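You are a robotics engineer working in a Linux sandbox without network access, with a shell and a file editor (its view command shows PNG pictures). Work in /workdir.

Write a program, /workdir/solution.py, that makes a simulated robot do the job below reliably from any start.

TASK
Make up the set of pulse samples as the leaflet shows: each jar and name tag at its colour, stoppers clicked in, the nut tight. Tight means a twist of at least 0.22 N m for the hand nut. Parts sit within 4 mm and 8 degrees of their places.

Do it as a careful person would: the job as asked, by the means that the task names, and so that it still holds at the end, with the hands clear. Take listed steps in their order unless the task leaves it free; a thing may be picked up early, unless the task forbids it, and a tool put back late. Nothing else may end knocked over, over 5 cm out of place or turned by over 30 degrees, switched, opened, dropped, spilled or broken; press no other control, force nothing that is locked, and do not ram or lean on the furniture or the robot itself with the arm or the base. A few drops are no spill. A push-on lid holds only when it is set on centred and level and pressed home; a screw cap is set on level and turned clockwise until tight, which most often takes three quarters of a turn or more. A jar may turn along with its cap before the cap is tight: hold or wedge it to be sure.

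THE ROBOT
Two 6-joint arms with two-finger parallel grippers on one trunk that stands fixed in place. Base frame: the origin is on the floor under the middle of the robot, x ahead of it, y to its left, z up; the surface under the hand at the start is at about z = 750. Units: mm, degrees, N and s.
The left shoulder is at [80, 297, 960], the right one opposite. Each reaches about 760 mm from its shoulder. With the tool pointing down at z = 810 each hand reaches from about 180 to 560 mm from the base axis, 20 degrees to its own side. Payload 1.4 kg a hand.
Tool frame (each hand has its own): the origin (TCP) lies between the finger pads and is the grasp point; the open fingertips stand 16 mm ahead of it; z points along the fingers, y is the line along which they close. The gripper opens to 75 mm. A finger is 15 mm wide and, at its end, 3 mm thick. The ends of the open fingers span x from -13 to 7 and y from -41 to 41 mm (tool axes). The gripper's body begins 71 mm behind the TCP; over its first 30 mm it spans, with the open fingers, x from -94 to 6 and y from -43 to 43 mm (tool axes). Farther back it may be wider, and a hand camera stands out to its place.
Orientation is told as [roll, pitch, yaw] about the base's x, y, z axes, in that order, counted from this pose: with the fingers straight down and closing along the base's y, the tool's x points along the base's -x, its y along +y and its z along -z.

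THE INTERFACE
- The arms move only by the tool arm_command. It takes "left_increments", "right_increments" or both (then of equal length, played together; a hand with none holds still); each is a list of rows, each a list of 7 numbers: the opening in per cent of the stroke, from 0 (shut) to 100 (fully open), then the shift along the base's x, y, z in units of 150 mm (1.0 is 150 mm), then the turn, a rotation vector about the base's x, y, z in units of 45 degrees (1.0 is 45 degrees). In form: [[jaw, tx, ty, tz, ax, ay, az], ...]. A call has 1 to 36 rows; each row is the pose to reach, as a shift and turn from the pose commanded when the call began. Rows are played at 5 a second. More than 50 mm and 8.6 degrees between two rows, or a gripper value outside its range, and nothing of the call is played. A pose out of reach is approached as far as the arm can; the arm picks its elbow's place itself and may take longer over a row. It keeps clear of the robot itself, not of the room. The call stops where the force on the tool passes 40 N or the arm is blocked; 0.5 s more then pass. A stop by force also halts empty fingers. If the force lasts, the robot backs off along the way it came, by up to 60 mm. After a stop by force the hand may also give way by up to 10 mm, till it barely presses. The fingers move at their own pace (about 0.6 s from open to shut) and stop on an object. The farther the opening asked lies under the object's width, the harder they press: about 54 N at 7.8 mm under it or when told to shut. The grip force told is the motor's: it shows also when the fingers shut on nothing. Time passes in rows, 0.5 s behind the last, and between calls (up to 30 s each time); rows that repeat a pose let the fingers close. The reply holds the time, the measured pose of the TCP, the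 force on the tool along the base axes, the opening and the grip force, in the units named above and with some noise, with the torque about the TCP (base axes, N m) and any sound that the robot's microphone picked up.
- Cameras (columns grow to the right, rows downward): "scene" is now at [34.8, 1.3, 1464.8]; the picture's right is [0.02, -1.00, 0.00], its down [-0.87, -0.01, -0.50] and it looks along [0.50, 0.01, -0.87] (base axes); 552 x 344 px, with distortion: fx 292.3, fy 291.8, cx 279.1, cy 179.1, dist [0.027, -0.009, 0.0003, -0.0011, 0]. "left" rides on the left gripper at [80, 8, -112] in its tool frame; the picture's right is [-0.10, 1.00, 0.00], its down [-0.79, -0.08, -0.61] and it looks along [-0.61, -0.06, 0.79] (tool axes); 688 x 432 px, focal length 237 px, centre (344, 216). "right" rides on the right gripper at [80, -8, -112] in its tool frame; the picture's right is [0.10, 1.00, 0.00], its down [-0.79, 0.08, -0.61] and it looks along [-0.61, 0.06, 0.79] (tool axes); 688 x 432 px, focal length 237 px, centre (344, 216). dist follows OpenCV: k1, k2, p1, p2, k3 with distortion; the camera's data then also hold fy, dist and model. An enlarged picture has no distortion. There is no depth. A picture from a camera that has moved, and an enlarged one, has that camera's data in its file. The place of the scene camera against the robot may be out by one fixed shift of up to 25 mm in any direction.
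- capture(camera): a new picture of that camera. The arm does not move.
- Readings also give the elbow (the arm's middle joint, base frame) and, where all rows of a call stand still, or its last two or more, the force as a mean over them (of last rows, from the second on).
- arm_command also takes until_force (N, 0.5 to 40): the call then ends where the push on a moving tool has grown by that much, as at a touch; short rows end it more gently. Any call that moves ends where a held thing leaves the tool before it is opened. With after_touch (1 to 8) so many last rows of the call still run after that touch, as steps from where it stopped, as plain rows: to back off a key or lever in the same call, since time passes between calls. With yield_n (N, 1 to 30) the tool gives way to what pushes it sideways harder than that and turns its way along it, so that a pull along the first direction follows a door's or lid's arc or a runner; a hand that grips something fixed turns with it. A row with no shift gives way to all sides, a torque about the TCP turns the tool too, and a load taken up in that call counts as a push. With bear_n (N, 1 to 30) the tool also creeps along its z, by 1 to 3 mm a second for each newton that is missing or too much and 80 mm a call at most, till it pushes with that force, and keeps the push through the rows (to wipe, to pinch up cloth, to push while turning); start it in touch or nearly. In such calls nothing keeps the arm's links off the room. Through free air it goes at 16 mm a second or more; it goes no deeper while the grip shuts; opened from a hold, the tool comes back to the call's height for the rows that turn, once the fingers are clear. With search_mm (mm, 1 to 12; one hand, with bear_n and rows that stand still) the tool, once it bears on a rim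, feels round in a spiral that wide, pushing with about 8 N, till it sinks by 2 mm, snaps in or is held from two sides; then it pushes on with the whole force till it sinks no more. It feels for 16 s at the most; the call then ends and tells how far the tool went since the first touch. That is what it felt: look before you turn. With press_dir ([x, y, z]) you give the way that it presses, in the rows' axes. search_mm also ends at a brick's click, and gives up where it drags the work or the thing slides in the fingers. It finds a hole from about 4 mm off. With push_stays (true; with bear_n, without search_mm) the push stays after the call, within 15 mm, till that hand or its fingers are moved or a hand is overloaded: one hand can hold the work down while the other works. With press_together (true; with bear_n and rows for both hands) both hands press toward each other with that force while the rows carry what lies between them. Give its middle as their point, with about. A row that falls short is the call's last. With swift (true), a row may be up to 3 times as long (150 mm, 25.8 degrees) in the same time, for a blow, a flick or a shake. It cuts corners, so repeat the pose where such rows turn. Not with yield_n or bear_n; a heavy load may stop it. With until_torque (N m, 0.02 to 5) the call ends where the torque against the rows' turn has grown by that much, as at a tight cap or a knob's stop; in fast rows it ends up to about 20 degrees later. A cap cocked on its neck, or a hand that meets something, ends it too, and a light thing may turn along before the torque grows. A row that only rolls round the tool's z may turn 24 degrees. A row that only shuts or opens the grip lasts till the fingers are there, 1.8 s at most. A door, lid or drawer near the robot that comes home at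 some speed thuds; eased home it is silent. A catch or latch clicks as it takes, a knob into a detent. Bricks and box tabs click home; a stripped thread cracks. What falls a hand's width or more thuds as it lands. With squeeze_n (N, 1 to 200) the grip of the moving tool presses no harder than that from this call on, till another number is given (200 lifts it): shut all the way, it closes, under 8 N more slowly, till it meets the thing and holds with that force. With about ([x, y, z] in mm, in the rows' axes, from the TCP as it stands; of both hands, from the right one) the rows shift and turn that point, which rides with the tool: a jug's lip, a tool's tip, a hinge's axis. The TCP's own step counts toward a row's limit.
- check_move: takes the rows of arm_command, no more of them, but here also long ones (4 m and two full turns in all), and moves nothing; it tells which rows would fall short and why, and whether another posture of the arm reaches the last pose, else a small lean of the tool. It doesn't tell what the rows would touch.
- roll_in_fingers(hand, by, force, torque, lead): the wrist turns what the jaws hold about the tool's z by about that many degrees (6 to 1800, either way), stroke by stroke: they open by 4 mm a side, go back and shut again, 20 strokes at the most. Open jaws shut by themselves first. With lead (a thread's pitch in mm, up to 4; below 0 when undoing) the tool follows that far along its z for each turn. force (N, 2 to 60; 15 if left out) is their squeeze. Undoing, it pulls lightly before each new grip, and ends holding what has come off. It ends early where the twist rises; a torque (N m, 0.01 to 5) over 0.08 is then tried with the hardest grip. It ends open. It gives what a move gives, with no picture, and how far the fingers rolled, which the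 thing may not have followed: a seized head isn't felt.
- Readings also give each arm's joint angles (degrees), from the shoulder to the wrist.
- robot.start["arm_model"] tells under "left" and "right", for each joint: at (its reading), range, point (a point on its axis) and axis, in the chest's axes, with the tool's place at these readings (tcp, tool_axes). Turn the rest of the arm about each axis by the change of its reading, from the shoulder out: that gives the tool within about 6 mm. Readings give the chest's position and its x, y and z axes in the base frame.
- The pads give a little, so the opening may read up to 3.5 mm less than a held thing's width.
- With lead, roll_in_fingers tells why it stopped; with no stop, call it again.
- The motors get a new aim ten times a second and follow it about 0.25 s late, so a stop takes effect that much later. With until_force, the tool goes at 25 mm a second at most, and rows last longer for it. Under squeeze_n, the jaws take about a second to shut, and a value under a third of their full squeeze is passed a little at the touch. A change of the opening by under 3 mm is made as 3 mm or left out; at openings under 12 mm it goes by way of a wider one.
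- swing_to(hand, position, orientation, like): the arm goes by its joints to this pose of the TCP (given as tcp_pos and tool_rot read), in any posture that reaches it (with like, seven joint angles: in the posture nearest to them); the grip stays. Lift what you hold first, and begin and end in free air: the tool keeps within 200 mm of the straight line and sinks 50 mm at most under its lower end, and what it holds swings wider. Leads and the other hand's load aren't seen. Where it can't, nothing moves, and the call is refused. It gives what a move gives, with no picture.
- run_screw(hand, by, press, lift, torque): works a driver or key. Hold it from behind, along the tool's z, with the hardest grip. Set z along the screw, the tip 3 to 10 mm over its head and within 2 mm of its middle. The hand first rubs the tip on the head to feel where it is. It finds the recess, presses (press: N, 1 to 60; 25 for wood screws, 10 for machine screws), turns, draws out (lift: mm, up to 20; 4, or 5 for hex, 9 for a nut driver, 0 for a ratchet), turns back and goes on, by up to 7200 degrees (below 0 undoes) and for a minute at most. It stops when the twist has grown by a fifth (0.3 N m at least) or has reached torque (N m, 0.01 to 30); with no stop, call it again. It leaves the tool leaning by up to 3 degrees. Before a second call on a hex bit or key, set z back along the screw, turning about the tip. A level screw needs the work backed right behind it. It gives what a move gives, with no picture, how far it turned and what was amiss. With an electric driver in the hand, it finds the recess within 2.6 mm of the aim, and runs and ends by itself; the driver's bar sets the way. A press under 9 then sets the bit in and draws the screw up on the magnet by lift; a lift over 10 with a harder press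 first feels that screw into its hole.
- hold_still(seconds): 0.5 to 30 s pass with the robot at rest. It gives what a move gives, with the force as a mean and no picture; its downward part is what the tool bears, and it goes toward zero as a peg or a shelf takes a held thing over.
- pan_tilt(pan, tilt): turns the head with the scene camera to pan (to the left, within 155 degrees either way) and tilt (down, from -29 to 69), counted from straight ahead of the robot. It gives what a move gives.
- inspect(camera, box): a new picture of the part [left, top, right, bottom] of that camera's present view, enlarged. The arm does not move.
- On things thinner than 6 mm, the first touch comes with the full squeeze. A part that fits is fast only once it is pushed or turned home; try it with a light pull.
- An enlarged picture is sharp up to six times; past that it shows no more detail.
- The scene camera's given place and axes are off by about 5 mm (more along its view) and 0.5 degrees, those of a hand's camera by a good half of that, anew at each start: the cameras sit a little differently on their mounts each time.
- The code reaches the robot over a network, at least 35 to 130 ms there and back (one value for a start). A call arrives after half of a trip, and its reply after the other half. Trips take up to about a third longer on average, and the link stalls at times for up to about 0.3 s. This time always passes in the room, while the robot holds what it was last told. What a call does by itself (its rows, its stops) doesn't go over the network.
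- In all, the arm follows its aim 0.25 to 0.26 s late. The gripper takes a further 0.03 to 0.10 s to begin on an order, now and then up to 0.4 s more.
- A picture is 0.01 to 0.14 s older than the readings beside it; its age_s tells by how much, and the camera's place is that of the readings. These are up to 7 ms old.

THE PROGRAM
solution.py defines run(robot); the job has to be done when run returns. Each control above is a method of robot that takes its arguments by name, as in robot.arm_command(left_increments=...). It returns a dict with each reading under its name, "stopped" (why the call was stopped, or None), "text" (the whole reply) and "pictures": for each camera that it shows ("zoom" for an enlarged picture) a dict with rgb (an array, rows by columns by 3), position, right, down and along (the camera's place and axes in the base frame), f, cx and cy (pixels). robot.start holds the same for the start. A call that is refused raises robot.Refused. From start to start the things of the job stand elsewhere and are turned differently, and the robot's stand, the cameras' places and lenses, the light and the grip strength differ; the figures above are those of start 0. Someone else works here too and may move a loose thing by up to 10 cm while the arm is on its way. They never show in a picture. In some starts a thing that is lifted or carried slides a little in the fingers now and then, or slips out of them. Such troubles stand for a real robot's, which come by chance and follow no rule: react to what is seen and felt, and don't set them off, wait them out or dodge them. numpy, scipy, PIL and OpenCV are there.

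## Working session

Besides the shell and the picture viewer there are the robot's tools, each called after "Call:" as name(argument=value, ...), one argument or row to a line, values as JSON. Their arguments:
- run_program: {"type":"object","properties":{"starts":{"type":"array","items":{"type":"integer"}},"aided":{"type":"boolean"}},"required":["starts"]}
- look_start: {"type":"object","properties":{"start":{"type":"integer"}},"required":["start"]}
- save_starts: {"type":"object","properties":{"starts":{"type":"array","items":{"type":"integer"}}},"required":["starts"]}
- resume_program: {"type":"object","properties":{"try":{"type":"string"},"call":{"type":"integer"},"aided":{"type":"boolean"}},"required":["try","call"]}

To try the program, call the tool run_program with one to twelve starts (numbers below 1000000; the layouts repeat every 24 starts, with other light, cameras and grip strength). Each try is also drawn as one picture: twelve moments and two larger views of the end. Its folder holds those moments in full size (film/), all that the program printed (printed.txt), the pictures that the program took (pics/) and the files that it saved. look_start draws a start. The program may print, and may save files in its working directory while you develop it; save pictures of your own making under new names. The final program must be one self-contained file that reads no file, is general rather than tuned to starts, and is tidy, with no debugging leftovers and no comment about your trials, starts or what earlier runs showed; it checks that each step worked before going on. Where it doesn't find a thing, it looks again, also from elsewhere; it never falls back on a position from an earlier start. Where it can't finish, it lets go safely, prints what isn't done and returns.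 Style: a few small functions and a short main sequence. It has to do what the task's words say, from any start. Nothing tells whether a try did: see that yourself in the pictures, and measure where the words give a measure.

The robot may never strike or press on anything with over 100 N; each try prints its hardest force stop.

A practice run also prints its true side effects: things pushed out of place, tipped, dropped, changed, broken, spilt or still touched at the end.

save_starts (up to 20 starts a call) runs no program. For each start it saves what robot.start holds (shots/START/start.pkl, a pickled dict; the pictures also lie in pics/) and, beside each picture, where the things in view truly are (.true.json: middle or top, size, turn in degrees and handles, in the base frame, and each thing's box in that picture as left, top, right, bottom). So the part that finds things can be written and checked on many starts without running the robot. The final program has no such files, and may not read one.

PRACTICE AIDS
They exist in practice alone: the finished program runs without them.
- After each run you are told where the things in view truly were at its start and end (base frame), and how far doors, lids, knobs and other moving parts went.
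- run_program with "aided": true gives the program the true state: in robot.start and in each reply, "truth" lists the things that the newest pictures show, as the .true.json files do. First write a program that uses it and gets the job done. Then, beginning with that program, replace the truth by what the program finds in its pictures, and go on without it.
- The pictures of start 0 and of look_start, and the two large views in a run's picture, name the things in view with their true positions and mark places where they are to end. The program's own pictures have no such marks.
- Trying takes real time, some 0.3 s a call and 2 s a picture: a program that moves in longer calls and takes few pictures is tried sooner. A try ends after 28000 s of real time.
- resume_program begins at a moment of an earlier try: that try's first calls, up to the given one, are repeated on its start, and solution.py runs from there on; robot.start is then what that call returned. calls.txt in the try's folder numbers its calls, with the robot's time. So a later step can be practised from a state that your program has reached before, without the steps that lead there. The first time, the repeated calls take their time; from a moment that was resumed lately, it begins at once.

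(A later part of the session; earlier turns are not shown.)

```bash
cd /workdir && cat src/b_z_parts.py src/c_arm.py
```

```text
# ---------------------------------------------------------------- the parts

def solid(where, half_x, half_y, radius, top):
    """An obstacle: an upright block with round corners that reaches up to top over a pose."""
    return [*where[:2, 3], yaw_of(where), half_x, half_y, radius, where[2, 3] + top]


class Part:
    """A part of the set. Its class tells its shape, how it is held and how it is fitted."""

    round, zoom, aim_zoom = True, 2.8, 2.0
    loose = (2, 2, 1, 3, 3, 0.01)
    roughly = (0,)  # turns (degrees) to try when looking for it

    def __init__(self, name, colour, home):
        self.name, self.colour, self.home = name, colour, home
        self.pose, self.done = None, False

    def outline(self, eye, held):
        return turned_outline(self.profile, eye)

    def solids(self, where):
        return [solid(where, 0, 0, radius, top) for radius, top in self.tiers]

    def grip(self, tilt, heading=0.0, lean=0.0, along=0.0):
        """The tool's pose in the part's frame, with the pads on the part and the fingertips over its ledge."""
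        turn = pose(turn=(0, -lean * DEG, 0)) @ pointing((0, 0, 0), heading * DEG, tilt * DEG) @ at(z=-PAD)
        tips = apply(turn, [(x, 0, 16) for x in (-7, 6)])
        return at(0, along, max(self.waist, self.ledge + 1.7 - tips[:, 2].min())) @ turn

    def grips(self, side):
        """The ways to hold it, each after its cost."""
        return [(abs(tilt - 15) ** 1.5 / 12, self.grip(tilt))
                for tilt in (15, 10, 20, 5, 25, 30, 35, 40, 44, 48, 52, 55)]

    def underside(self):
        """Points round its foot."""
        _, _, _, half_x, half_y, radius, _ = self.solids(np.eye(4))[0]
        return np.array([(x, y, 0) for x in (-half_x - radius, 0, half_x + radius)
                         for y in np.linspace(-1, 1, int(half_y) // 10 + 3) * (half_y + radius)])

    def stand(self, where):
        """What it is kept on, as obstacles."""
        return []

    def locate(self, view, poses, spread, held=False):
        """Its pose in a view, starting from the best of these poses, and a score for how clear it is."""
        face, where = view.face(self.colour), poses[len(poses) // 2]
        where, _ = best_of(view, self.outline(apply(inverse(where), view.eye), held), poses, face)
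        outline = self.outline(apply(inverse(where), view.eye), held)
        pixel = view.scale(where[:3, 3])
        where, _, _ = fit(view, outline, where, spread, (2 + 1.5 * pixel, 2 + 0.6 * pixel, 2), face)
        return where, best_of(view, outline, where[None], face)[1]

    def find(self, view, guess, reach):
        """Its pose and score where it stands within reach of a guess."""
        poses = around(guess, span(reach, 2), span(reach, 2), turns=[(0, 0, turn * DEG) for turn in self.roughly])
        return self.locate(view, poses, (5, 5, 0.3, 0.05, 0.05, 0.01 if self.round else 5))


class Jar(Part):
    tiers, width, height, foot = ((22.5, 50), (18, 62)), 45, 62, 0
    rank, clear, room = 3, 0.28, 14
    waist, ledge, play, entry = 35, 0, 6, 12

    def outline(self, eye, held):
        toward = np.arctan2(eye[1], eye[0]) / DEG
        rims = [arc((0, 0, height), 22.5, 36, toward - 72, toward + 72) for height in (29.5, 45.4)]
        rims[0][:, 2], rims[1][:, 2] = (0, 0, -1), (0, 0, 1)
        return np.concatenate([*rims, flanks(22.5, 30.5, 44.4, eye), flanks(22.5, 31, 44, eye)])


class Stopper(Part):
    profile = ((12.5, 0), (14.1, 2), (14.1, 9), (18.5, 9), (18.5, 13), (10.8, 13), (10.8, 27), (8.3, 30))
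    tiers, width, height, foot = ((18.5, 13), (10.8, 30)), 21.6, 30, 0
    rank, clear, room = 2, 0.55, 10
    waist, ledge, play, entry = 20, 13, 7, 9


class Nut(Part):
    profile = ((10, 0), (10, 4), (16, 4), (16, 14))
    tiers, width, height, foot = ((16, 14),), 32, 14, 0
    rank, clear, room = 4, 0.35, 10
    waist, ledge, play, entry = 8, 0.5, 7, 18


class Tag(Part):
    round, roughly, loose = False, (-8, 0, 8), (2, 1, 1, 1, 3, 3)
    width, height, foot = 44, 36, 4
    rank, clear, room = 1, 0.5, 1
    waist, ledge, play, entry = 26, 14, 5, 12

    def outline(self, eye, held):
        edges = block_outline((-2.5, -22, 0 if held else 14), (2.5, 22, 36), eye, 1)
        return edges if held else edges[edges[:, 0, 2] > 14.1]

    def solids(self, where):
        return [solid(where, 2.5, 22, 0, 36)]

    def stand(self, where):
        return [solid(where, 20, 33, 0, 13)]


class Bar(Part):
    round, roughly, loose, zoom, aim_zoom = False, (-1, 0, 1), (2, 3, 2, 3, 8, 2), 1.5, 1.5
    width, height, foot = 40, 10, 14
    rank, clear, room = 0, 0.4, 0
    waist, ledge, play, entry = 5, -9, 5, 28

    def outline(self, eye, held):
        holes = [arc((0, y, 10), 13.4, 24, outward=-1) for y in POCKET_Y.values()]
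        return np.concatenate([block_outline((-20, -212, 0), (20, 212, 10), eye, 7), *holes,
                               arc((0, 0, 10), 4.9, 16, outward=-1)])

    def solids(self, where):
        return [solid(where, 20, 212, 0, 10)]

    def grips(self, side):
        return sorted([(abs(tilt - 20) / 6 + max(lean - 8, 0) ** 2 / 25 + along / 12,
                        self.grip(tilt, -90 * side, lean, along * side))
                       for tilt in (10, 20, 30, 40) for lean in (0, 8, 12, 16, 20, 24) for along in (0, 18, 36, 55, 83, 116)],
                      key=lambda entry: entry[0])

    def stand(self, where):
        return [solid(where @ at(y=y), 30, 7, 0, 6) for y in (-82, 82)]


# ---------------------------------------------------------------- an arm

class Arm:
    """One arm: its chain of joints, the errors of that chain, and moves that allow for the joints' friction."""

    JOINTS = [0, 1, 3, 4, 5, 6]
    # How far off each may be: base shift and turn, joint zeros, tool shift and turn, and the joints' play.
    DOUBT = np.r_[15, 15, 10, np.radians([0.6, 0.6, 0.1, 3, 1, 1, 3, 3, 3]), 1, 1, 1,
                  np.radians([0.3, 0.3, 0.3] + [0.04] * 6)]
    PLAY = np.radians([0.14, 0.04, 0.03, 0.06, 0.07, 0.09])

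    def __init__(self, robot, name):
        self.robot, self.name, self.side = robot, name, 1 if name == "left" else -1
        model = robot.start["arm_model"][name]
        chest = frame(robot.start["chest axes"], robot.start["chest position"])
        self.zero = np.radians(model["at"])[self.JOINTS]
        self.limits = np.radians(model["range"])[self.JOINTS]
        self.points = apply(chest, model["point"])[self.JOINTS]
        axes = np.array(model["axis"])[self.JOINTS] @ chest[:3, :3].T
        self.axes = axes / np.linalg.norm(axes, axis=1)[:, None]
        self.home = chest @ frame(model["tool_axes"], model["tcp"])
        self.read_mount = inverse(self.home) @ camera_pose(robot.start["pictures"][name])
        self.mount = self.read_mount
        self.errors, self.sightings = np.zeros(len(self.DOUBT)), []
        self.friction = np.radians([[0.5, 1.2, 1.1, 0.8, 0.7, 0.7]] * 2)
        self.way, self.jaw, self.parked, self.balance = np.zeros(6), 100.0, False, 0.0
        self.note(robot.start)
        self.command = self.chain(self.joints)[0]

    def chain(self, joints):
        """The pose that the robot reads at these joint angles, and its Jacobian."""
        link, axes, points = np.eye(4), [], []
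        for axis, point, angle in zip(self.axes, self.points, joints - self.zero):
            axes.append(link[:3, :3] @ axis)
            points.append(apply(link, point))
            step = pose(turn=axis * angle)
            step[:3, 3] = point - step[:3, :3] @ point
            link = link @ step
        link = link @ self.home
        return link, np.r_[np.cross(axes, link[:3, 3] - np.array(points)).T, np.transpose(axes)]

    def unchain(self, goal, joints):
        """The joint angles that read as this pose, and how far they fall short (mm)."""
        weight = np.array([1, 1, 1, 200, 200, 200.0])
        for _ in range(25):
            now, jacobian = self.chain(joints)
            error, jacobian = gap(now, goal) * weight, jacobian * weight[:, None]
            if np.abs(error).max() < 0.005:
                break
            step = np.linalg.solve(jacobian.T @ jacobian + 4 * np.eye(6), jacobian.T @ error)
            joints = np.clip(joints + step / max(1, np.abs(step).max() / 0.5), *self.limits.T)
        return joints, np.abs(error).max()

    def corrections(self, errors, way):
        return (pose(errors[:3], errors[3:6]), errors[6:12] - (self.PLAY + errors[18:]) * way,
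                pose(errors[12:15], errors[15:18]))

    def tool(self, joints=None, way=None, errors=None):
        """Where the tool truly is, as far as the calibration knows."""
        base, zeros, flange = self.corrections(self.errors if errors is None else errors,
                                               self.way if way is None else way)
        return base @ self.chain((self.joints if joints is None else joints) + zeros)[0] @ flange

    def solve(self, goal, joints=None):
        """The joint readings that bring the tool truly to a pose, and how far they fall short (mm)."""
        base, zeros, flange = self.corrections(self.errors, self.way)
        if joints is None:
            heading = self.heading(goal[:3, 3])
            joints = np.r_[-self.side * heading, np.radians([45, 65, 55, 90, 0])]
        joints, short = self.unchain(inverse(base) @ goal @ inverse(flange), joints + zeros)
        return joints - zeros, short

    def nearest(self, goal):
        """This pose, drawn toward the shoulder as far as it takes to bring it well within reach."""
        for _ in range(12):
            joints, short = self.solve(goal)
            if short < 0.1 and joints[2] > 22 * DEG:
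                break
            heading = self.heading(goal[:3, 3])
            goal = at(-8 * np.cos(heading), -8 * np.sin(heading)) @ goal
        return goal

    def heading(self, point):
        return np.arctan2(point[1] - self.points[0, 1], point[0] - self.points[0, 0])

    def note(self, reply):
        """Takes in the readings of a reply."""
        read = from_angles(reply[self.name + "_tcp_pos"], reply[self.name + "_tool_rot"])
        self.joints = self.unchain(read, np.radians(reply[self.name + "_joint angles"])[self.JOINTS])[0]
        self.width = reply[self.name + "_width"]

    def play(self, commands, jaws=None, **options):
        """Plays commanded joint angles, one row each, and returns the last reply."""
        poses = [self.chain(joints)[0] for joints in commands]
        jaws = [self.jaw] * len(poses) if jaws is None else jaws
        rows, last = [], self.command
        for goal, jaw in zip(poses, jaws):
            step = gap(last, goal)
            count = int(max(np.linalg.norm(step[:3]) / 45, np.linalg.norm(step[3:]) / (8 * DEG))) + 1
            rows += [(moved(last, step * (k + 1) / count), jaw) for k in range(count)]
            last = goal
        self.parked = False
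        for first in range(0, len(rows), 36):
            steps = [[float(jaw), *(gap(self.command, goal) / np.repeat([150, 45 * DEG], 3)).tolist()]
                     for goal, jaw in rows[first:first + 36]]
            reply = self.robot.arm_command(**{self.name + "_increments": steps}, **options)
            self.note(reply)
            self.command, self.jaw = rows[first:first + 36][-1]
            if reply["stopped"]:
                self.command = self.chain(self.joints)[0]
                break
        return reply

    def follow(self, path, hold=4, free=True, **options):
        """Leads the joints along a path, each commanded ahead by what its friction will take."""
        commands, last, push = [], self.joints, np.zeros(6)
        for joints in path:
            push = np.clip(push + (joints - last) / (0.08 * DEG), -1, 1)
            self.way = np.clip(self.way + (joints - last) / self.PLAY, -1, 1)
            commands.append(joints + push * np.where(push > 0, *self.friction))
            last = joints
        before = self.joints
        reply = self.play(commands + commands[-1:] * hold, **options)
        if free and hold >= 3 and not reply["stopped"]:
            lag = np.clip((commands[-1] - self.joints) * push, 0.1 * DEG, 4 * DEG)
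            slid = np.abs(self.joints - before) > 0.1 * DEG
            for row, sign in enumerate((1, -1)):
                learn = (push == sign) & (slid | (np.abs(last - self.joints) > 0.15 * DEG))
                estimate = np.where(slid, lag, self.friction[row] + np.abs(last - self.joints))
                self.friction[row] += learn * 0.5 * (np.minimum(estimate, 4 * DEG) - self.friction[row])
        return reply

    def route(self, goals, pace):
        """Joint angles along straight lines through the goals, easing in and out of each."""
        path, start, joints = [], self.tool(), self.joints
        for goal in goals:
            step = gap(start, goal)
            count = int(max(np.linalg.norm(step[:3]), 5 * np.linalg.norm(step[3:]) / DEG) / pace) + 1
            for share in np.arange(1, count + 1) / count:
                eased = 0.5 * share + 0.25 * (1 - np.cos(np.pi * share))
                joints, short = self.solve(moved(start, step * eased), joints)
                path.append(joints)
            path += [joints] * (2 if goal is not goals[-1] else 0)
            if short > 8:
                raise Trouble(f"the {self.name} arm cannot reach {goal[:3, 3].round()}")
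            start = goal
        return path

    def move(self, *goals, pace=25.0, **options):
        """Takes the tool through these poses, by about pace mm a row."""
        return self.follow(self.route(goals, pace), **options)

    def trim(self, goal, within=0.5, height=1.5, angle=1.0):
        """Brings the tool exactly over a pose; the last millimetres are made by the wrist alone."""
        for _ in range(7):
            error = gap(self.tool(), goal)
            sideways, turned = np.linalg.norm(error[:2]), np.abs(error[3:]) / DEG
            if sideways > 3 or abs(error[2]) > height or turned[:2].max() > 1.5 * max(angle, 0.7):
                self.move(goal)
            elif sideways > within or turned[2] > angle:
                jacobian = self.chain(self.joints)[1][np.ix_([0, 1, 5], [3, 4, 5])]
                step = np.linalg.solve(jacobian, error[[0, 1, 5]] * [1, 1, turned[2] > angle / 2])
                self.follow([self.joints + np.r_[0, 0, 0, step]])
            else:
                break

    def open_to(self, width, **options):
        """Sets the fingers to an opening (mm) while the arm stays where it is."""
        return self.play([self.joints] * 5, [np.clip(width / 0.75, 0, 100)] * 5, **options)

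    def swing(self, goal):
        """A quick move through free air, after which the commanded pose is known again."""
        command = self.chain(self.solve(goal)[0])[0]
        self.note(self.robot.swing_to(hand=self.name, position=command[:3, 3].tolist(),
                                      orientation=to_angles(command).tolist()))
        self.command, self.parked = command, False

    def park(self):
        """Takes the hand up and out to its side, clear of the work and of the scene camera's view."""
        if not self.parked:
            here = self.tool()
            if here[2, 3] < 910:
                self.move(self.nearest(raised(here, 920 - here[2, 3])), hold=0)
            self.swing(pointing((60, 500 * self.side, 990), 85 * DEG * self.side, 0))
            self.parked = True

    def look(self, point=None, zoom=1.0):
        """A picture from the hand camera, enlarged around a point if one is given."""
        if point is None:
            picture = self.robot.capture(camera=self.name)["pictures"][self.name]
            self.balance = balance_of(picture)
        else:
            picture = enlarge(self.robot, self.name, apply(inverse(self.tool() @ self.mount), point), zoom)
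        self.joints = self.unchain(camera_pose(picture) @ inverse(self.read_mount), self.joints)[0]
        return View(picture, self.tool() @ self.mount, self.balance, self.tool(), self.width)

    def find_fingers(self):
        """Learns where the camera sits from its picture of the open fingers; True if they were clear."""
        view = self.look(apply(self.tool(), (0, 0, -10)), 2.6)
        bare = View(view.lens, self.read_mount)
        guess = np.eye(4)
        for reaches in ((26, 18, 12), (8, 5, 3, 3)):
            guess, share, _ = fit(bare, finger_outline(), guess, (6, 6, 6, 0.2, 0.2, 0.2), reaches)
        if share > 0.6:
            self.mount = inverse(guess) @ self.read_mount
        return share > 0.6

    def learn(self, camera):
        """Fits the arm's errors anew, with one more true pose of its camera."""
        self.sightings.append((self.joints, self.way, camera))

        def misfit(errors):
            gaps = [gap(self.tool(joints, way, errors) @ self.mount, seen) for joints, way, seen in self.sightings]
            return np.r_[(gaps / np.repeat([0.7, 0.17 * DEG], 3)).ravel(), errors / self.DOUBT]

        self.errors = least_squares(misfit, self.errors, x_scale=self.DOUBT, max_nfev=8).x


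def calibrate(arm, tray):
    """Looks at the tray from a range of postures and learns the arm's errors from it."""
    # The tool's place before the tray's middle (x, y to the arm's side, z), its heading, tilt and lean.
    stands = ((-110, 140, 170, 0, 0, 0), (-60, 200, 135, -35, 5, 12), (-110, 30, 130, 0, 20, -15),
              (-20, 40, 150, -35, 25, 0), (-150, 190, 120, 10, -8, -12), (-10, 170, 125, -50, 12, -10),
              (-70, -20, 125, 20, 22, 12), (-70, 120, 115, 25, 10, 0))
    fingers = False
    for x, y, z, heading, tilt, lean in stands:
        place = apply(tray, (x, y * arm.side, z))
        goal = pointing(place, heading * DEG * arm.side, tilt * DEG) @ pose(turn=(lean * DEG * arm.side, 0, 0))
        if arm.solve(goal)[1] > 0.1:
            continue
        if not fingers:
            arm.swing(goal)
            arm.open_to(75)
            fingers = arm.find_fingers()
            arm.jaw = 0
        arm.move(goal, hold=5)
        view = arm.look()
        guess = swivel(view, TRAY, tray, 9 if not arm.sightings else 3)
        seen, share, count = fit(view, TRAY, guess, (30, 30, 30, 6, 6, 6), (8, 6, 4, 3, 2, 2))
        if share > 0.55 and count > 200:
            arm.learn(tray @ inverse(seen) @ view.camera)
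    arm.park()
    if not fingers or len(arm.sightings) < 4:
        raise Trouble(f"the {arm.name} hand camera cannot make out its fingers and the tray")
```

```bash
cd /workdir && cat src/d_scene.py src/e_bench.py src/f_plan.py src/g_carry.py
```

```text
# ---------------------------------------------------------------- the scene camera

def table_grid(height, step):
    """Points of a level grid over the whole work area."""
    xs, ys = np.arange(190, 830, step), np.arange(-720, 760, step)
    return np.stack(np.broadcast_arrays(xs[:, None], ys[None], float(height)), -1)


def patches(view, mask, height):
    """The patches of a mask, laid onto a level plane; each is a list of points, the largest comes first."""
    grid = table_grid(height, 2.0)
    laid = (view.sample(view.pixels(grid), mask.astype(np.float32)) > 0.5) & view.shows(grid)
    laid = cv2.morphologyEx(laid.astype(np.uint8), cv2.MORPH_CLOSE, np.ones((3, 3)))
    rims = sorted(cv2.findContours(laid, cv2.RETR_EXTERNAL, cv2.CHAIN_APPROX_NONE)[0], key=cv2.contourArea)
    return [grid[cv2.drawContours(0 * laid, [rim], 0, 1, -1) > 0][:, :2] for rim in rims[:-4:-1] if len(rim) > 60]


def lengthwise(patch, height):
    """The pose in the middle of a long patch, with y along it."""
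    across = np.linalg.eigh(np.cov(patch.T))[1][:, 0]
    return at(*patch.mean(0), height, np.arctan2(across[1] * np.sign(across[0]), abs(across[0])))


def distances(solids, points):
    """The distance of each point (rows) from each obstacle (columns); below zero inside it."""
    x, y, yaw, half_x, half_y, radius, top = np.transpose(solids)
    dx, dy = points[:, :1] - x, points[:, 1:2] - y
    beside = np.hypot(np.maximum(np.abs(dx * np.cos(yaw) + dy * np.sin(yaw)) - half_x, 0),
                      np.maximum(np.abs(dy * np.cos(yaw) - dx * np.sin(yaw)) - half_y, 0)) - radius
    return np.maximum(beside, points[:, 2:] - top)


def clearest(views, point):
    """The view that has this point nearest to its middle."""
    return min(views, key=lambda view: np.abs(2 * view.pixels(point) / view.image.shape[1::-1] - 1).max())


def hunt(views, part, free):
    """The best place for a part on the free cells of the table's grid, and its score."""
    grid = table_grid(TABLE + part.foot + 0.7 * part.height, 4.0)
    share = np.max([view.sample(view.pixels(grid), view.face(part.colour)) * view.shows(grid) for view in views], 0)
    share = cv2.GaussianBlur(share * free, (0, 0), 2.0)
    found = [(None, 0.0)]
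    for point in grid[(share > 0.2) & (share == cv2.dilate(share, np.ones((9, 9))))]:
        where, score = part.find(clearest(views, point), at(*point[:2], TABLE + part.foot), 28)
        cell = np.clip(np.round((where[:2, 3] - grid[0, 0, :2]) / 4).astype(int), 0, np.array(free.shape) - 1)
        found.append((where, score * free[tuple(cell)]))
    return max(found, key=lambda entry: entry[1])


def table_top(view):
    """Which cells of the table's grid lie on the mat."""
    grid = table_grid(TABLE, 4.0)
    mat = np.linalg.norm(tint(view.image) - tint(shade("mat")), axis=-1) < 0.06
    hull = cv2.convexHull(((patches(view, mat, TABLE)[0] - grid[0, 0, :2])[:, ::-1] / 4).astype(np.int32))
    return cv2.erode(cv2.fillConvexPoly(np.zeros(grid.shape[:2], np.uint8), hull, 1), np.ones((5, 5))) > 0


def leaflet(view, tray):
    """The leaflet as an obstacle: a wall over the front edge of the white patch behind the tray."""
    paper = (view.face("white") > 0.3) & (view.image.mean(-1) > shade("mat").mean() + 0.15)
    for patch in patches(view, paper, TABLE):
        if len(patch) > 2000 and abs(patch[:, 1].mean() - tray[1, 3]) < 350 and patch[:, 0].mean() > tray[0, 3]:
            hull = cv2.convexHull(patch.astype(np.float32))[:, 0]
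            edges = np.stack([hull, np.roll(hull, 1, 0)], 1)
            front = max(edges, key=lambda e: abs(e[0, 1] - e[1, 1]) * (e[:, 0].mean() < patch[:, 0].mean()))
            wall = lengthwise(np.linspace(*front, 3), TABLE)
            places = apply(inverse(wall), np.c_[patch, 0 * patch[:, 0]])
            sides = np.percentile(places[places[:, 0] < 25, 1], [0, 100])
            return [solid(wall @ at(100, sides.mean()), 100, np.ptp(sides) / 2, 0, 330)]
    return []


class Head:
    """The scene camera, with the error of its given pose as far as the tray reveals it."""

    def __init__(self, robot):
        self.robot = robot
        self.shift, self.twist, self.balance = np.eye(4), np.eye(4), 0.0
        self.camera = camera_pose(robot.start["pictures"]["scene"])

    def look(self, point=None, zoom=1.0):
        if point is None:
            picture = self.robot.capture(camera="scene")["pictures"]["scene"]
            self.balance = balance_of(picture)
        else:
            picture = enlarge(self.robot, "scene", apply(inverse(self.camera), point), zoom)
        self.camera = self.shift @ camera_pose(picture) @ self.twist
        return View(picture, self.camera, self.balance)

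    def find_tray(self, last):
        """The tray's pose, from the long wood-coloured patch and then from its rings and slots."""
        view = self.look()
        wood = patches(view, tint(view.image) @ np.float32([1, 0, -1]) > 0.45, TRAY_TOP)
        guesses = [lengthwise(patch, TRAY_TOP) @ at(16, -8) for patch in wood]
        for guess in guesses if last is None else [last, *guesses]:
            view = self.look(guess[:3, 3], 2.6)
            if last is None:
                guess, spread = swivel(view, TRAY, guess, 3), (30, 30, 20, 0.4, 0.4, 5)
            else:
                guess, spread = shuffle(view, TRAY, guess), (10, 10, 0.1, 0.01, 0.01, 3)
            seen, share, _ = fit(view, TRAY, guess, spread, (6, 4, 3, 2, 2))
            if share > (0.45 if last is None else 0.25):
                return seen
        return None

    def align(self, seen):
        """Takes the tray as level and at its true height, which corrects the camera; returns its pose."""
        tray = at(*seen[:2, 3], TRAY_TOP, yaw_of(seen))
        given = inverse(self.shift) @ self.camera @ inverse(self.twist)
        self.camera = tray @ inverse(seen) @ self.camera
        self.shift = pose(self.camera[:3, 3] - given[:3, 3])
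        self.twist = inverse(self.shift @ given) @ self.camera
        return tray


# ---------------------------------------------------------------- the bench

class Bench:
    """The robot and all that it knows about the things before it."""

    def __init__(self, robot):
        self.robot, self.head = robot, Head(robot)
        self.arms = [Arm(robot, "left"), Arm(robot, "right")]
        self.jars = [Jar(f"{c} jar", c, at(0, y, POCKET_FLOOR)) for c, y in POCKET_Y.items()]
        self.stoppers = [Stopper(f"stopper of the {jar.name}", "white", raised(jar.home, 53)) for jar in self.jars]
        self.tags = [Tag(f"{c} name tag", c, at(SLOT_X, y, SLOT_FLOOR)) for c, y in POCKET_Y.items()]
        self.bar, self.nut = Bar("keeper bar", "brown", at(z=54)), Nut("hand nut", "black", at(z=64))
        self.parts = [*self.jars, *self.stoppers, *self.tags, self.bar, self.nut]
        self.tray, self.fixtures = None, []

    def solids(self, *without):
        """All obstacles but the table and these parts."""
        result = [solid(self.tray @ at(x=-13), 48, 222, 0, 0), solid(self.tray, 0, 0, 8, 54),
                  solid(self.tray, 0, 0, 4, 82), *self.fixtures]
        for part in self.parts:
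            if part.pose is not None and part not in without:
                result += part.solids(part.pose)
        return np.array(result)

    def free(self, margin):
        """Which cells of the table's grid have this much room round them."""
        grid = table_grid(0, 4.0)
        return self.table & (distances(self.solids(), grid.reshape(-1, 3)).min(1).reshape(grid.shape[:2]) > margin)

    def survey(self):
        """Clears the scene camera's view and finds the tray and the parts."""
        for arm in self.arms:
            arm.park()
        seen = self.head.find_tray(self.tray)
        if seen is None:
            raise Trouble("the tray is not to be seen")
        self.tray = self.head.align(seen) if self.tray is None else seen
        wide = self.head.look()
        self.read(wide, [self.head.look(np.array([x, y, TABLE]), 2.6) for x in (320, 600) for y in (430, 0, -430)])

    def read(self, wide, views):
        """Finds the parts that are not yet in place: where they were last seen, or else anywhere on the table."""
        first = not self.fixtures
        if first:
            self.table, self.fixtures = table_top(wide), leaflet(wide, self.tray)
        lost = []
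        for part in self.parts:
            if part.done:
                part.pose = self.tray @ part.home
            elif part.pose is not None:
                part.pose, score = part.find(clearest(views, part.pose[:3, 3]), part.pose, 6)
                if score < part.clear:
                    part.pose = None
            if part.pose is None:
                lost.append(part)
        for part in sorted(lost, key=lambda p: (p.rank, p.colour in ("black", "white"), p.colour)):
            if part is self.bar:
                guesses = [lengthwise(patch, TABLE + part.foot) for patch in patches(wide, wide.face("brown") > 0.4, 772)]
                found = [part.find(clearest(views, guess[:3, 3]), guess, 14) for guess in guesses]
                where, score = max([(None, 0.0), *found], key=lambda entry: entry[1])
            else:
                where, score = hunt(views, part, self.free(part.room))
            if score > part.clear:
                part.pose = where
                self.fixtures += part.stand(where)


# ---------------------------------------------------------------- planning

def gripper_points(opening):
    """Points on the outside of the fingers, the gripper's body and its camera, in the tool's frame."""
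    points = [(x, side * (opening / 2 + thickness), z) for z in np.linspace(-60, 16, 20) for side in (1, -1)
              for x in np.linspace(max(finger_back(z), -94), 6, int((6 - finger_back(z)) / 9) + 2)
              for thickness in (0, finger_thickness(z))]
    points += [(x, y, -62) for x in np.linspace(-94, 6, 9) for y in np.linspace(-45, 45, 9)]
    points += [(x, y, z) for x in (-94, 8) for y in np.linspace(-45, 45, 7) for z in (-85, -110, -135)]
    points += [(x, y, z) for x, z in ((25, -122), (45, -120), (68, -117), (80, -110), (91, -103), (106, -123))
               for y in (-22, -8, 8, 22)]
    return np.array(points)


def strain(arm, tool):
    """How awkward a pose is for the arm; infinite where it, or the air over it, is out of reach."""
    joints, short = arm.solve(tool)
    if short > 0.1 or (np.minimum(joints - arm.limits[:, 0], arm.limits[:, 1] - joints) < 5 * DEG).any():
        return np.inf
    above, short = arm.solve(raised(tool, max(25, 865 - tool[2, 3])), joints)
    elbow = min(joints[2], above[2] + 10 * DEG) / DEG
    return np.inf if short > 0.1 or elbow < 22 else max(45 - elbow, 0) ** 2 / 80 + (joints[5] / DEG / 60) ** 2


def crowding(solids, points):
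    """The cost of how near these points come to the obstacles and the table; infinite if they touch."""
    room = np.r_[distances(solids, points).min(0), points[:, 2].min() - TABLE + 0.5]
    return np.inf if room.min() < 1 else (np.maximum(8 - room, 0) ** 2).sum() / 5


def stance(arm, part, grip, where, solids, points):
    """The cost of holding a part at a pose, and that pose; a round part is turned as suits best."""
    best = (np.inf, where)
    near = solids[distances(solids, np.array([[*where[:2, 3], 0]]))[0] < 200]
    near = near if len(near) else solids[:1]
    for turn in (0, 15, -15, 30, -30, 45, -45, 60, -60, 80, -80, 100, -100) if part.round else (0,):
        turned = at(*where[:3, 3], arm.heading(where[:3, 3]) + turn * DEG) if part.round else where
        cost = crowding(near, apply(turned @ grip, points))
        if cost + (turn / 70) ** 2 < best[0]:
            best = min(best, (cost + strain(arm, turned @ grip), turned), key=lambda entry: entry[0])
    return best


def best_carry(bench, part, start, goal, limit=np.inf):
    """The cheapest way to take a part from one pose to another: (cost, arm, grip, start, goal), or None."""
    solids, points, best = bench.solids(part), gripper_points(part.width + 2 * part.play), None
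    for arm in bench.arms:
        for cost, grip in part.grips(arm.side):
            ends = []
            for where in (goal, start):
                if cost < limit:
                    more, turned = stance(arm, part, grip, where, solids, points)
                    cost, ends = cost + more, [turned] + ends
            if cost < limit:
                limit, best = cost, (cost, arm, grip, *ends)
    return best


def rests(bench, part):
    """Places where a part may be set down between two holds."""
    if isinstance(part, Tag):
        slots = [bench.tray @ tag.home for tag in bench.tags]
        return [slot for slot in slots if distances(bench.solids(), raised(slot, 20)[None, :3, 3]).min() > 3]
    spots = table_grid(TABLE, 4.0)[bench.free(60)]
    aims = [(300, 0), (330, np.clip(part.pose[1, 3], -150, 150))] if part.round and len(spots) else []
    return [at(*spots[np.linalg.norm(spots[:, :2] - aim, axis=1).argmin()]) for aim in aims]


def plan(bench, part):
    """The next carry for a part: to its place or, where that is awkward, to a rest on the way."""
    goal = bench.tray @ part.home
    best = best_carry(bench, part, part.pose, goal)
    limit = best[0] - RELAY_COST if best else np.inf
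    for rest in rests(bench, part) if limit > 0 else []:
        if np.linalg.norm(gap(rest, part.pose)[:2]) > 50 and np.linalg.norm(gap(rest, goal)[:2]) > 5:
            first = best_carry(bench, part, part.pose, rest, limit)
            second = first and best_carry(bench, part, rest, goal, limit - first[0])
            if second:
                limit, best = first[0] + second[0], first
    if not best:
        raise Trouble(f"no hand can get at the {part.name}")
    return best[1:]


# ---------------------------------------------------------------- carrying

def checked(reply):
    if reply["stopped"]:
        raise Trouble(f"a move was stopped: {reply['stopped']}")


def travel(bench, arm, goal, part, opening, held=None):
    """Takes the tool up, across and down to a pose, no higher than the things under its way call for."""
    for other in bench.arms:
        if other is not arm:
            other.park()
    if arm.parked:
        arm.swing(arm.nearest(raised(goal, 950 - goal[2, 3])))
    points, solids, start = gripper_points(max(opening, arm.width))[::2], bench.solids(), arm.tool()
    if held is not None:
        points, solids = np.r_[points, apply(held, part.underside())], bench.solids(part)
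    step, level = gap(start, goal) * [1, 1, 0, 1, 1, 1], min(start[2, 3], goal[2, 3])
    for share in np.linspace(0, 1, int(np.linalg.norm(step[:2]) / 15 + np.linalg.norm(step[3:]) / 0.15) + 2):
        spots = apply(moved(start, share * step), points)
        tops = np.where(distances(solids, spots * [1, 1, 0]) < 14, solids[:, -1], TABLE)
        level = max(level, start[2, 3] + (np.where(tops > 900, TABLE, tops).max(1) - spots[:, 2]).max() + 14)
    ways = [arm.nearest(raised(end, level - end[2, 3])) for end in (start, goal) if level > end[2, 3] + 2]
    arm.jaw = arm.jaw if held is not None else min(opening / 0.75, 100)
    checked(arm.move(*ways, goal))


def sight(arm, part, where, reach=14):
    """Where the hand camera sees a standing part, near where it is thought to be."""
    view = arm.look(apply(where, (0, 0, part.height / 2)), part.zoom)
    seen, score = part.find(view, where, reach)
    if score < part.clear:
        raise Trouble(f"the {part.name} is not where it was")
    return seen


def in_hand(arm, part, view, held):
    """The part's pose in the tool's frame, allowing for a slide between the fingers."""
    pads = at(z=PAD)
    turns = [(0, turn * DEG, 0) for turn in span(12, 4)]
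    poses = around(view.tool @ pads, span(10, 2), (0,), span(10, 2), turns) @ inverse(pads) @ held
    seen, score = part.locate(view, poses, part.loose, held=True)
    if score < 0.7 * part.clear or arm.width < part.width - 6:
        raise Trouble(f"the {part.name} is not in the hand")
    return inverse(view.tool) @ seen


def pick(bench, arm, part, grip, start):
    """Takes hold of a part and lifts it clear; returns its pose in the tool's frame."""
    opening = part.width + 2 * part.play
    over = part.height + 10 - apply(grip, (6, 0, 16))[2]
    travel(bench, arm, raised(start @ grip, over), part, opening)
    start = part.pose = sight(arm, part, start)
    arm.trim(raised(start @ grip, over), 1.5, 4)
    checked(arm.move(start @ grip, pace=10))
    arm.trim(start @ grip, 0.8, 0.8)
    if arm.tool()[2, 3] > (start @ grip)[2, 3] + 3:
        raise Trouble(f"the fingers do not get down round the {part.name}")
    held = inverse(arm.tool()) @ start
    held[1, 3] -= apply(held, apply(grip, (0, 0, PAD)))[1]
    arm.open_to(0)
    if not -5 < arm.width - part.width < 3.5:
        raise Trouble(f"the fingers have not got the {part.name} (opening {arm.width} mm)")
    checked(arm.move(raised(arm.tool(), 25), pace=6))
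    return held


def take_aim(bench, arm, part, held, goal):
    """Looks at the held part and at its place in one picture; returns the part's hold and that place."""
    view = arm.look(apply(arm.tool() @ held, (0, 0, -5)), part.aim_zoom)
    held = in_hand(arm, part, view, held)
    if goal[2, 3] > TABLE + 1:
        tray, _, count = fit(view, TRAY, bench.tray, (3, 3, 1, 0.15, 0.15, 0.5), (12, 8, 5, 3, 2))
        print("   tray", gap(bench.tray, tray) / np.repeat([1, DEG], 3), count)
        if count < 40:
            raise Trouble("the tray is not where it was")
        goal = tray @ inverse(bench.tray) @ goal
        if isinstance(part, Stopper):
            jar = bench.jars[bench.stoppers.index(part)]
            seen, score = jar.find(view, raised(goal, -53), 2)
            if score > jar.clear:
                goal = raised(seen, 53)
    return held, goal


def lower(arm, part, held, goal, entry):
    """Lowers a held part into its place; returns by how much it stays over it."""
    tool = goal @ inverse(held)
    checked(arm.move(raised(tool, entry + 2), pace=6))
    arm.trim(raised(tool, entry + 2), 0.35, 1.2, 0.5)
    print("   trimmed", gap(arm.tool(), raised(tool, entry + 2)) / np.repeat([1, DEG], 3))
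    arm.move(raised(tool, -3), pace=3, free=False)
    print("   lowered", gap(arm.tool(), tool) / np.repeat([1, DEG], 3))
    return (arm.tool() @ held)[2, 3] - goal[2, 3]


def let_go(arm, part):
    arm.open_to(part.width + 2 * part.play)
    arm.move(arm.nearest(raised(arm.tool(), part.height + 5)), pace=10)


def put(bench, arm, part, held, goal):
    """Carries a held part to a pose, seats it there and lets go."""
    entry = part.entry if goal[2, 3] > TABLE + 1 else 0
    travel(bench, arm, raised(goal, entry + 12) @ inverse(held), part, part.width, held)
    held, aim = take_aim(bench, arm, part, held, goal)
    lower(arm, part, held, aim, entry)
    let_go(arm, part)
    part.pose = sight(arm, part, aim, 4)
    print("   rests", gap(aim, part.pose)[:3])
```

```bash
cd /workdir && cat dev.py solution.py tmp/data.py tmp/plantest.py mont.py; ls runs
```

```text
"""Dev harness: logs replies and draws every fit."""
import sys,pickle,time,cv2,numpy as np
import core
from core import *
from mont import mont
np.set_printoptions(precision=2,suppress=True,linewidth=200)
LOG=[]; SHOTS=[]; FITS=[]; N=[0]
class Spy:
    def __init__(s,r): s.r=r; s.start=r.start; s.Refused=r.Refused; s.arms=[]
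    def __getattr__(s,n):
        f=getattr(s.r,n)
        def g(**k):
            N[0]+=1
            rep=f(**k)
            LOG.append((N[0],n,k,{a:b for a,b in rep.items() if a not in('pictures','truth')}))
            t=rep.get('text','')
            snd=[l for l in t.splitlines() if 'sound' in l.lower() or 'heard' in l.lower()]
            if rep.get('stopped') or snd: print(f'   [{N[0]}] {n} stopped={rep.get("stopped")} {snd}')
            return rep
        return g
def overlay(view,part,where,held=False,size=300,text=''):
    mm=110 if isinstance(part,Bar) else 46
    im=view.lens['rgb'][...,::-1].copy()
    c=view.pixels(apply(where,(0,0,part.height/2))); s=view.scale(where[:3,3]); k=size/(2*mm*s)
    M=np.array([[k,0,size/2-k*c[0]],[0,k,size/2-k*c[1]]]); out=cv2.warpAffine(im,M,(size,size),flags=cv2.INTER_CUBIC)
    px,n,seen=drawn(view,part.outline(apply(inverse(where),view.eye),held),where)
    for p,ok in zip(px*k+M[:,2],seen):
        if np.abs(p).max()<2000: cv2.circle(out,tuple(int(round(x*8)) for x in p),6,(255,0,255) if ok else (255,255,0),-1,cv2.LINE_AA,3)
    cv2.putText(out,text,(2,12),0,0.42,(255,255,255),1,cv2.LINE_AA)
    return out
_locate=Part.locate
def locate(self,view,poses,spread,held=False,*a,**k):
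    w,s=_locate(self,view,poses,spread,held,*a,**k)
    if view.tool is not None:
        g=poses[len(poses)//2]; d=inverse(g)@w
        print(f'   [{N[0]}] {"held" if held else "see"} {self.name}: {s:.2f} d{d[:3,3]} r{rotvec(d)/DEG}')
        SHOTS.append(overlay(view,self,w,held,text=f'{N[0]} {s:.2f} {d[:3,3].round(1)}'))
        lens={a:b for a,b in view.lens.items() if a!='rgb'}
        FITS.append(dict(n=N[0],cls=type(self).__name__,colour=self.colour,lens=lens,png=cv2.imencode('.png',view.lens['rgb'])[1],camera=view.camera,tool=view.tool,opening=view.opening,
                         balance=(view.image-log_colour(view.lens)).mean((0,1)),guess=g,where=w,held=held,score=s))
    return w,s
Part.locate=locate
def finish(bench=None):
    for i in range(0,len(SHOTS),24): mont(f'fits{i//24}.png',SHOTS[i:i+24],6,1)
    pickle.dump((LOG,FITS),open('log.pkl','wb'))
def guarded(job):
    def run(robot):
        robot=Spy(robot); t=time.time()
        try: job(robot)
        finally: finish(); print(f'real {time.time()-t:.0f}s calls {N[0]}')
    return run
import sys; sys.path.insert(0,'/workdir')
from dev import *
def move_part(b,p):
    for k in range(3):
        arm,grip,start,goal=plan(b,p)
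        print(p.name,arm.name,'tilt',round(np.degrees(np.arccos(-grip[2,2]))),start[:3,3],'->',goal[:3,3])
        held=pick(b,arm,p,grip,start); put(b,arm,p,held,goal)
        if np.linalg.norm(gap(goal,b.tray@p.home)[:3])<1: p.done=True; break
@guarded
def run(robot):
    b=Bench(robot); b.survey()
    print([p.name for p in b.parts if p.pose is None])
    for a in b.arms: calibrate(a,b.tray)
    for p in (b.jars[1],b.jars[4],b.jars[0],b.tags[2],b.tags[5]):
        move_part(b,p)
    for a in b.arms: a.park()
import sys,glob,pickle,cv2,numpy as np
sys.path.insert(0,'/workdir')
from core import *
from mont import mont
np.set_printoptions(precision=2,suppress=True,linewidth=200)
def load(n):
    f=glob.glob(f'/workdir/runs/01[01]_start{n}/survey.pkl')[0]
    tray,views,truth=pickle.load(open(f,'rb'))
    things={}
    for t in truth:
        if not t: continue
        for th in (t['things'] if isinstance(t,dict) else t):
            things[(th['name'],tuple(th['centre']))]=th
    return tray,[View(l,c,balance_of(views[0][0])) for l,c in views],list(things.values())
class Fake:
    def __init__(s,n=0): s.start=pickle.load(open(f'/workdir/shots/{n}/start.pkl','rb'))
def overlay(view,part,where,held=False,size=260,mm=50,text=''):
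    im=view.lens['rgb'][...,::-1].copy()
    c=view.pixels(apply(where,(0,0,part.height/2))); s=view.scale(where[:3,3]); k=size/(2*mm*s)
    M=np.array([[k,0,size/2-k*c[0]],[0,k,size/2-k*c[1]]]); out=cv2.warpAffine(im,M,(size,size),flags=cv2.INTER_CUBIC)
    px,n,seen=drawn(view,part.outline(apply(inverse(where),view.eye),held),where)
    for p,ok in zip(px*k+M[:,2],seen): cv2.circle(out,tuple(int(round(x*8)) for x in p),6,(255,0,255) if ok else (255,255,0),-1,cv2.LINE_AA,3)
    cv2.putText(out,text,(2,12),0,0.42,(255,255,255),1,cv2.LINE_AA)
    return out
def bench_of(n):
    tray,views,th=load(n); b=Bench(Fake(n%24)); b.tray=tray; b.read(views[0],views[1:]); return b,views,th
import core
_tt=core.table_top
def _t2(v):
    g=table_grid(0,4.0); return _tt(v)&~((g[...,0]<270)&(g[...,1]<-580))
core.table_top=_t2
def state(n):
    st=pickle.load(open('/workdir/tmp/state%s.pkl'%('a' if n<36 else 'b'),'rb'))[0][n]
    b=Bench(Fake(n%24)); b.tray,b.table,b.fixtures=st[:3]
    for p,w in zip(b.parts,st[3]): p.pose=w
    return b
def replay(run,n,name='left'):
    """(call, commanded joints, measured joints, wrench, reply) for each arm_command of an arm"""
    LOG,FITS=pickle.load(open(f'/workdir/runs/{run}/log.pkl','rb'))
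    a=Arm(Fake(n%24),name); a.robot=None
    import json
    cmd=a.command; out=[]
    for k,f,kw,rep in LOG:
        if f=='swing_to' and kw['hand']==name: cmd=from_angles(kw['position'],kw['orientation']); a.note(rep)
        if f=='arm_command' and name+'_increments' in kw:
            cmd=moved(cmd,np.array(kw[name+'_increments'][-1][1:])*np.repeat([150,45*DEG],3)); a.note(rep)
            qc=a.unchain(cmd,a.joints)[0]
            out.append((k,qc,a.joints.copy(),np.r_[rep[name+'_force'],rep[name+'_wrist_torque']],a.chain(a.joints)[1],rep,kw))
            if rep['stopped']: cmd=a.chain(a.joints)[0]
    return out,FITS
def view_of(f):
    lens=dict(f['lens'],rgb=cv2.imdecode(f['png'],1)); return View(lens,f['camera'],f['balance'],f['tool'],f['opening'])
from data import *
import time
for n in map(int,sys.argv[1:]):
    b=state(n); t0=time.time(); out=[]
    L,R=b.arms
    far=lambda a,w: np.hypot(*(w[:2,3]-a.points[0,:2]))
    ps=sorted([p.pose for p in b.stoppers],key=lambda w:far(R,w))
    for p,w in zip(b.stoppers[::-1],ps): p.pose=w
    for p in sorted(b.jars,key=lambda p:far(L,p.pose))+b.stoppers[::-1]+b.tags+[b.bar,b.nut]:
        s=p.name[0] if not isinstance(p,Stopper) else 's'
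        for k in range(3):
            try: arm,grip,st,goal=plan(b,p)
            except Trouble: s+='!FAIL'; p.pose=b.tray@p.home; break
            pts=gripper_points(p.width+2*p.play); sol=b.solids(p)
            cl=[]
            for w in (st,goal):
                d=distances(sol,apply(w@grip,pts)).min(0); d=np.sort(d)
                cl.append(d[int(w is goal and p is b.nut)])
            tilt=np.degrees(np.arccos(-grip[2,2]))
            s+=f' {arm.name[0].upper()}{tilt:.0f}'+(f'({cl[0]:.0f},{cl[1]:.0f})' if min(cl)<4 else '')
            if p is b.bar: s+=f' lean{np.degrees(np.arcsin(abs(grip[2,1]))):.0f} y{(grip@at(z=PAD))[1,3]:.0f} tab{apply(st@grip,pts)[:,2].min()-TABLE:.1f}'
            p.pose=goal
            if np.linalg.norm(gap(goal,b.tray@p.home)[:3])<1: break
        out.append(s)
    print(n,'|'.join(out),f'{time.time()-t0:.0f}s',flush=True)
import sys, cv2, numpy as np
def mont(out, files, cols=2, scale=1.0):
    ims=[cv2.imread(f) if isinstance(f,str) else f for f in files]
    ims=[cv2.resize(i,None,fx=scale,fy=scale,interpolation=cv2.INTER_CUBIC if scale>1 else cv2.INTER_AREA) for i in ims]
    h=max(i.shape[0] for i in ims); w=max(i.shape[1] for i in ims)
    rows=(len(ims)+cols-1)//cols
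    M=np.zeros((rows*h,cols*w,3),np.uint8)
    for k,i in enumerate(ims):
        M[k//cols*h:k//cols*h+i.shape[0],k%cols*w:k%cols*w+i.shape[1]]=i
    cv2.imwrite(out,M)
if __name__=='__main__':
    mont(sys.argv[1],sys.argv[4:],int(sys.argv[2]),float(sys.argv[3]))
003_start0
004_start0
005_start0
006_start0
007_start0
008_start0
009_start0
009_start13
010_start24
010_start25
010_start26
010_start27
010_start28
010_start29
010_start30
010_start31
010_start32
010_start33
010_start34
010_start35
011_start36
011_start37
011_start38
011_start39
011_start40
011_start41
011_start42
011_start43
011_start44
011_start45
011_start46
011_start47
012_start0
```

View /workdir/start0/pics/000_scene.png

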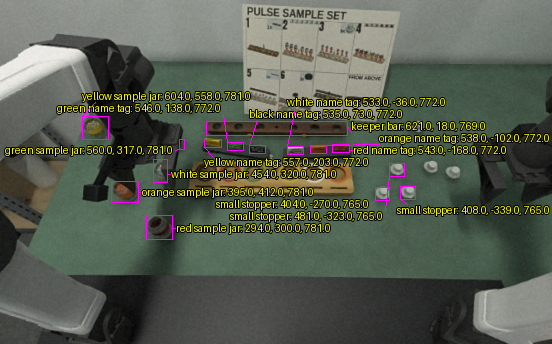

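```bash
cd /workdir && cat runs/012_start0/printed.txt | cut -c1-220; ls runs/012_start0 runs/012_start0/pics | head -80; tail -30 runs/012_start0/calls.txt | cut -c1-200
```

```text
[]
red jar left tilt 15 [287.86 297.16 750.01] -> [454.73 144.24 757.5 ]
   [56] see red jar: 0.77 d[-0.85  0.36 -0.33] r[ 0.01 -0.03 -0.  ]
   [66] held red jar: 0.97 d[ 3.05  0.18 -5.33] r[0.43 1.93 0.  ]
   tray [ 0.67 -1.3   0.66 -0.06 -0.13 -0.1 ] 316
   trimmed [ 2.78 -1.8   2.08 -0.15 -0.41  0.18]
   lowered [ 2.43 -1.44 -7.2  -0.33 -0.4   0.23]
   [78] see red jar: 0.18 d[3.91 0.45 0.02] r[ 0. -0.  0.]
real 180s calls 78
Traceback (most recent call last):
  File "/workdir/dev.py", line 49, in run
    try: job(robot)
         ~~~^^^^^^^
  File "solution.py", line 15, in run
    move_part(b,p)
    ~~~~~~~~~^^^^^
  File "solution.py", line 7, in move_part
    held=pick(b,arm,p,grip,start); put(b,arm,p,held,goal)
                                   ~~~^^^^^^^^^^^^^^^^^^^
  File "/workdir/core.py", line 1163, in put
    part.pose = sight(arm, part, aim, 4)
                ~~~~~^^^^^^^^^^^^^^^^^^^
  File "/workdir/core.py", line 1087, in sight
    raise Trouble(f"the {part.name} is not where it was")
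core.Trouble: the red jar is not where it was
runs/012_start0:
calls.txt
film
film.png
fits0.png
log.pkl
pics
printed.txt
solution.py

runs/012_start0/pics:
000_left.json
000_left.png
000_right.json
000_right.png
000_scene.json
000_scene.png
003_scene.json
003_scene.png
004_zoom.json
004_zoom.png
005_scene.json
005_scene.png
006_zoom.json
006_zoom.png
007_zoom.json
007_zoom.png
008_zoom.json
008_zoom.png
009_zoom.json
009_zoom.png
010_zoom.json
010_zoom.png
011_zoom.json
011_zoom.png
015_zoom.json
015_zoom.png
017_left.json
017_left.png
020_left.json
020_left.png
022_left.json
022_left.png
025_left.json
025_left.png
027_left.json
027_left.png
030_left.json
030_left.png
032_left.json
032_left.png
035_left.json
035_left.png
041_zoom.json
041_zoom.png
043_right.json
043_right.png
046_right.json
046_right.png
048_right.json
048_right.png
051_right.json
051_right.png
053_right.json
053_right.png
056_right.json
056_right.png
058_right.json
058_right.png
061_right.json
061_right.png
067_zoom.json
067_zoom.png
080_zoom.json
080_zoom.png
095_zoom.json
095_zoom.png
49 80.0 s capture
50 83.1 s arm_command
51 83.2 s capture
52 84.4 s arm_command
53 86.5 s swing_to
54 88.5 s swing_to
55 91.5 s arm_command
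56 91.6 s inspect
57 93.3 s arm_command
58 94.9 s arm_command
59 96.5 s arm_command
60 98.9 s arm_command
61 100.5 s arm_command
62 102.2 s arm_command
63 103.8 s arm_command
64 106.2 s arm_command
65 110.8 s arm_command
66 110.9 s inspect
67 112.9 s arm_command
68 114.5 s arm_command
69 116.1 s arm_command
70 117.7 s arm_command
71 119.3 s arm_command
72 121.0 s arm_command
73 122.6 s arm_command
74 124.2 s arm_command
75 126.8 s arm_command
76 128.4 s arm_command
77 131.2 s arm_command
78 131.3 s inspect
```

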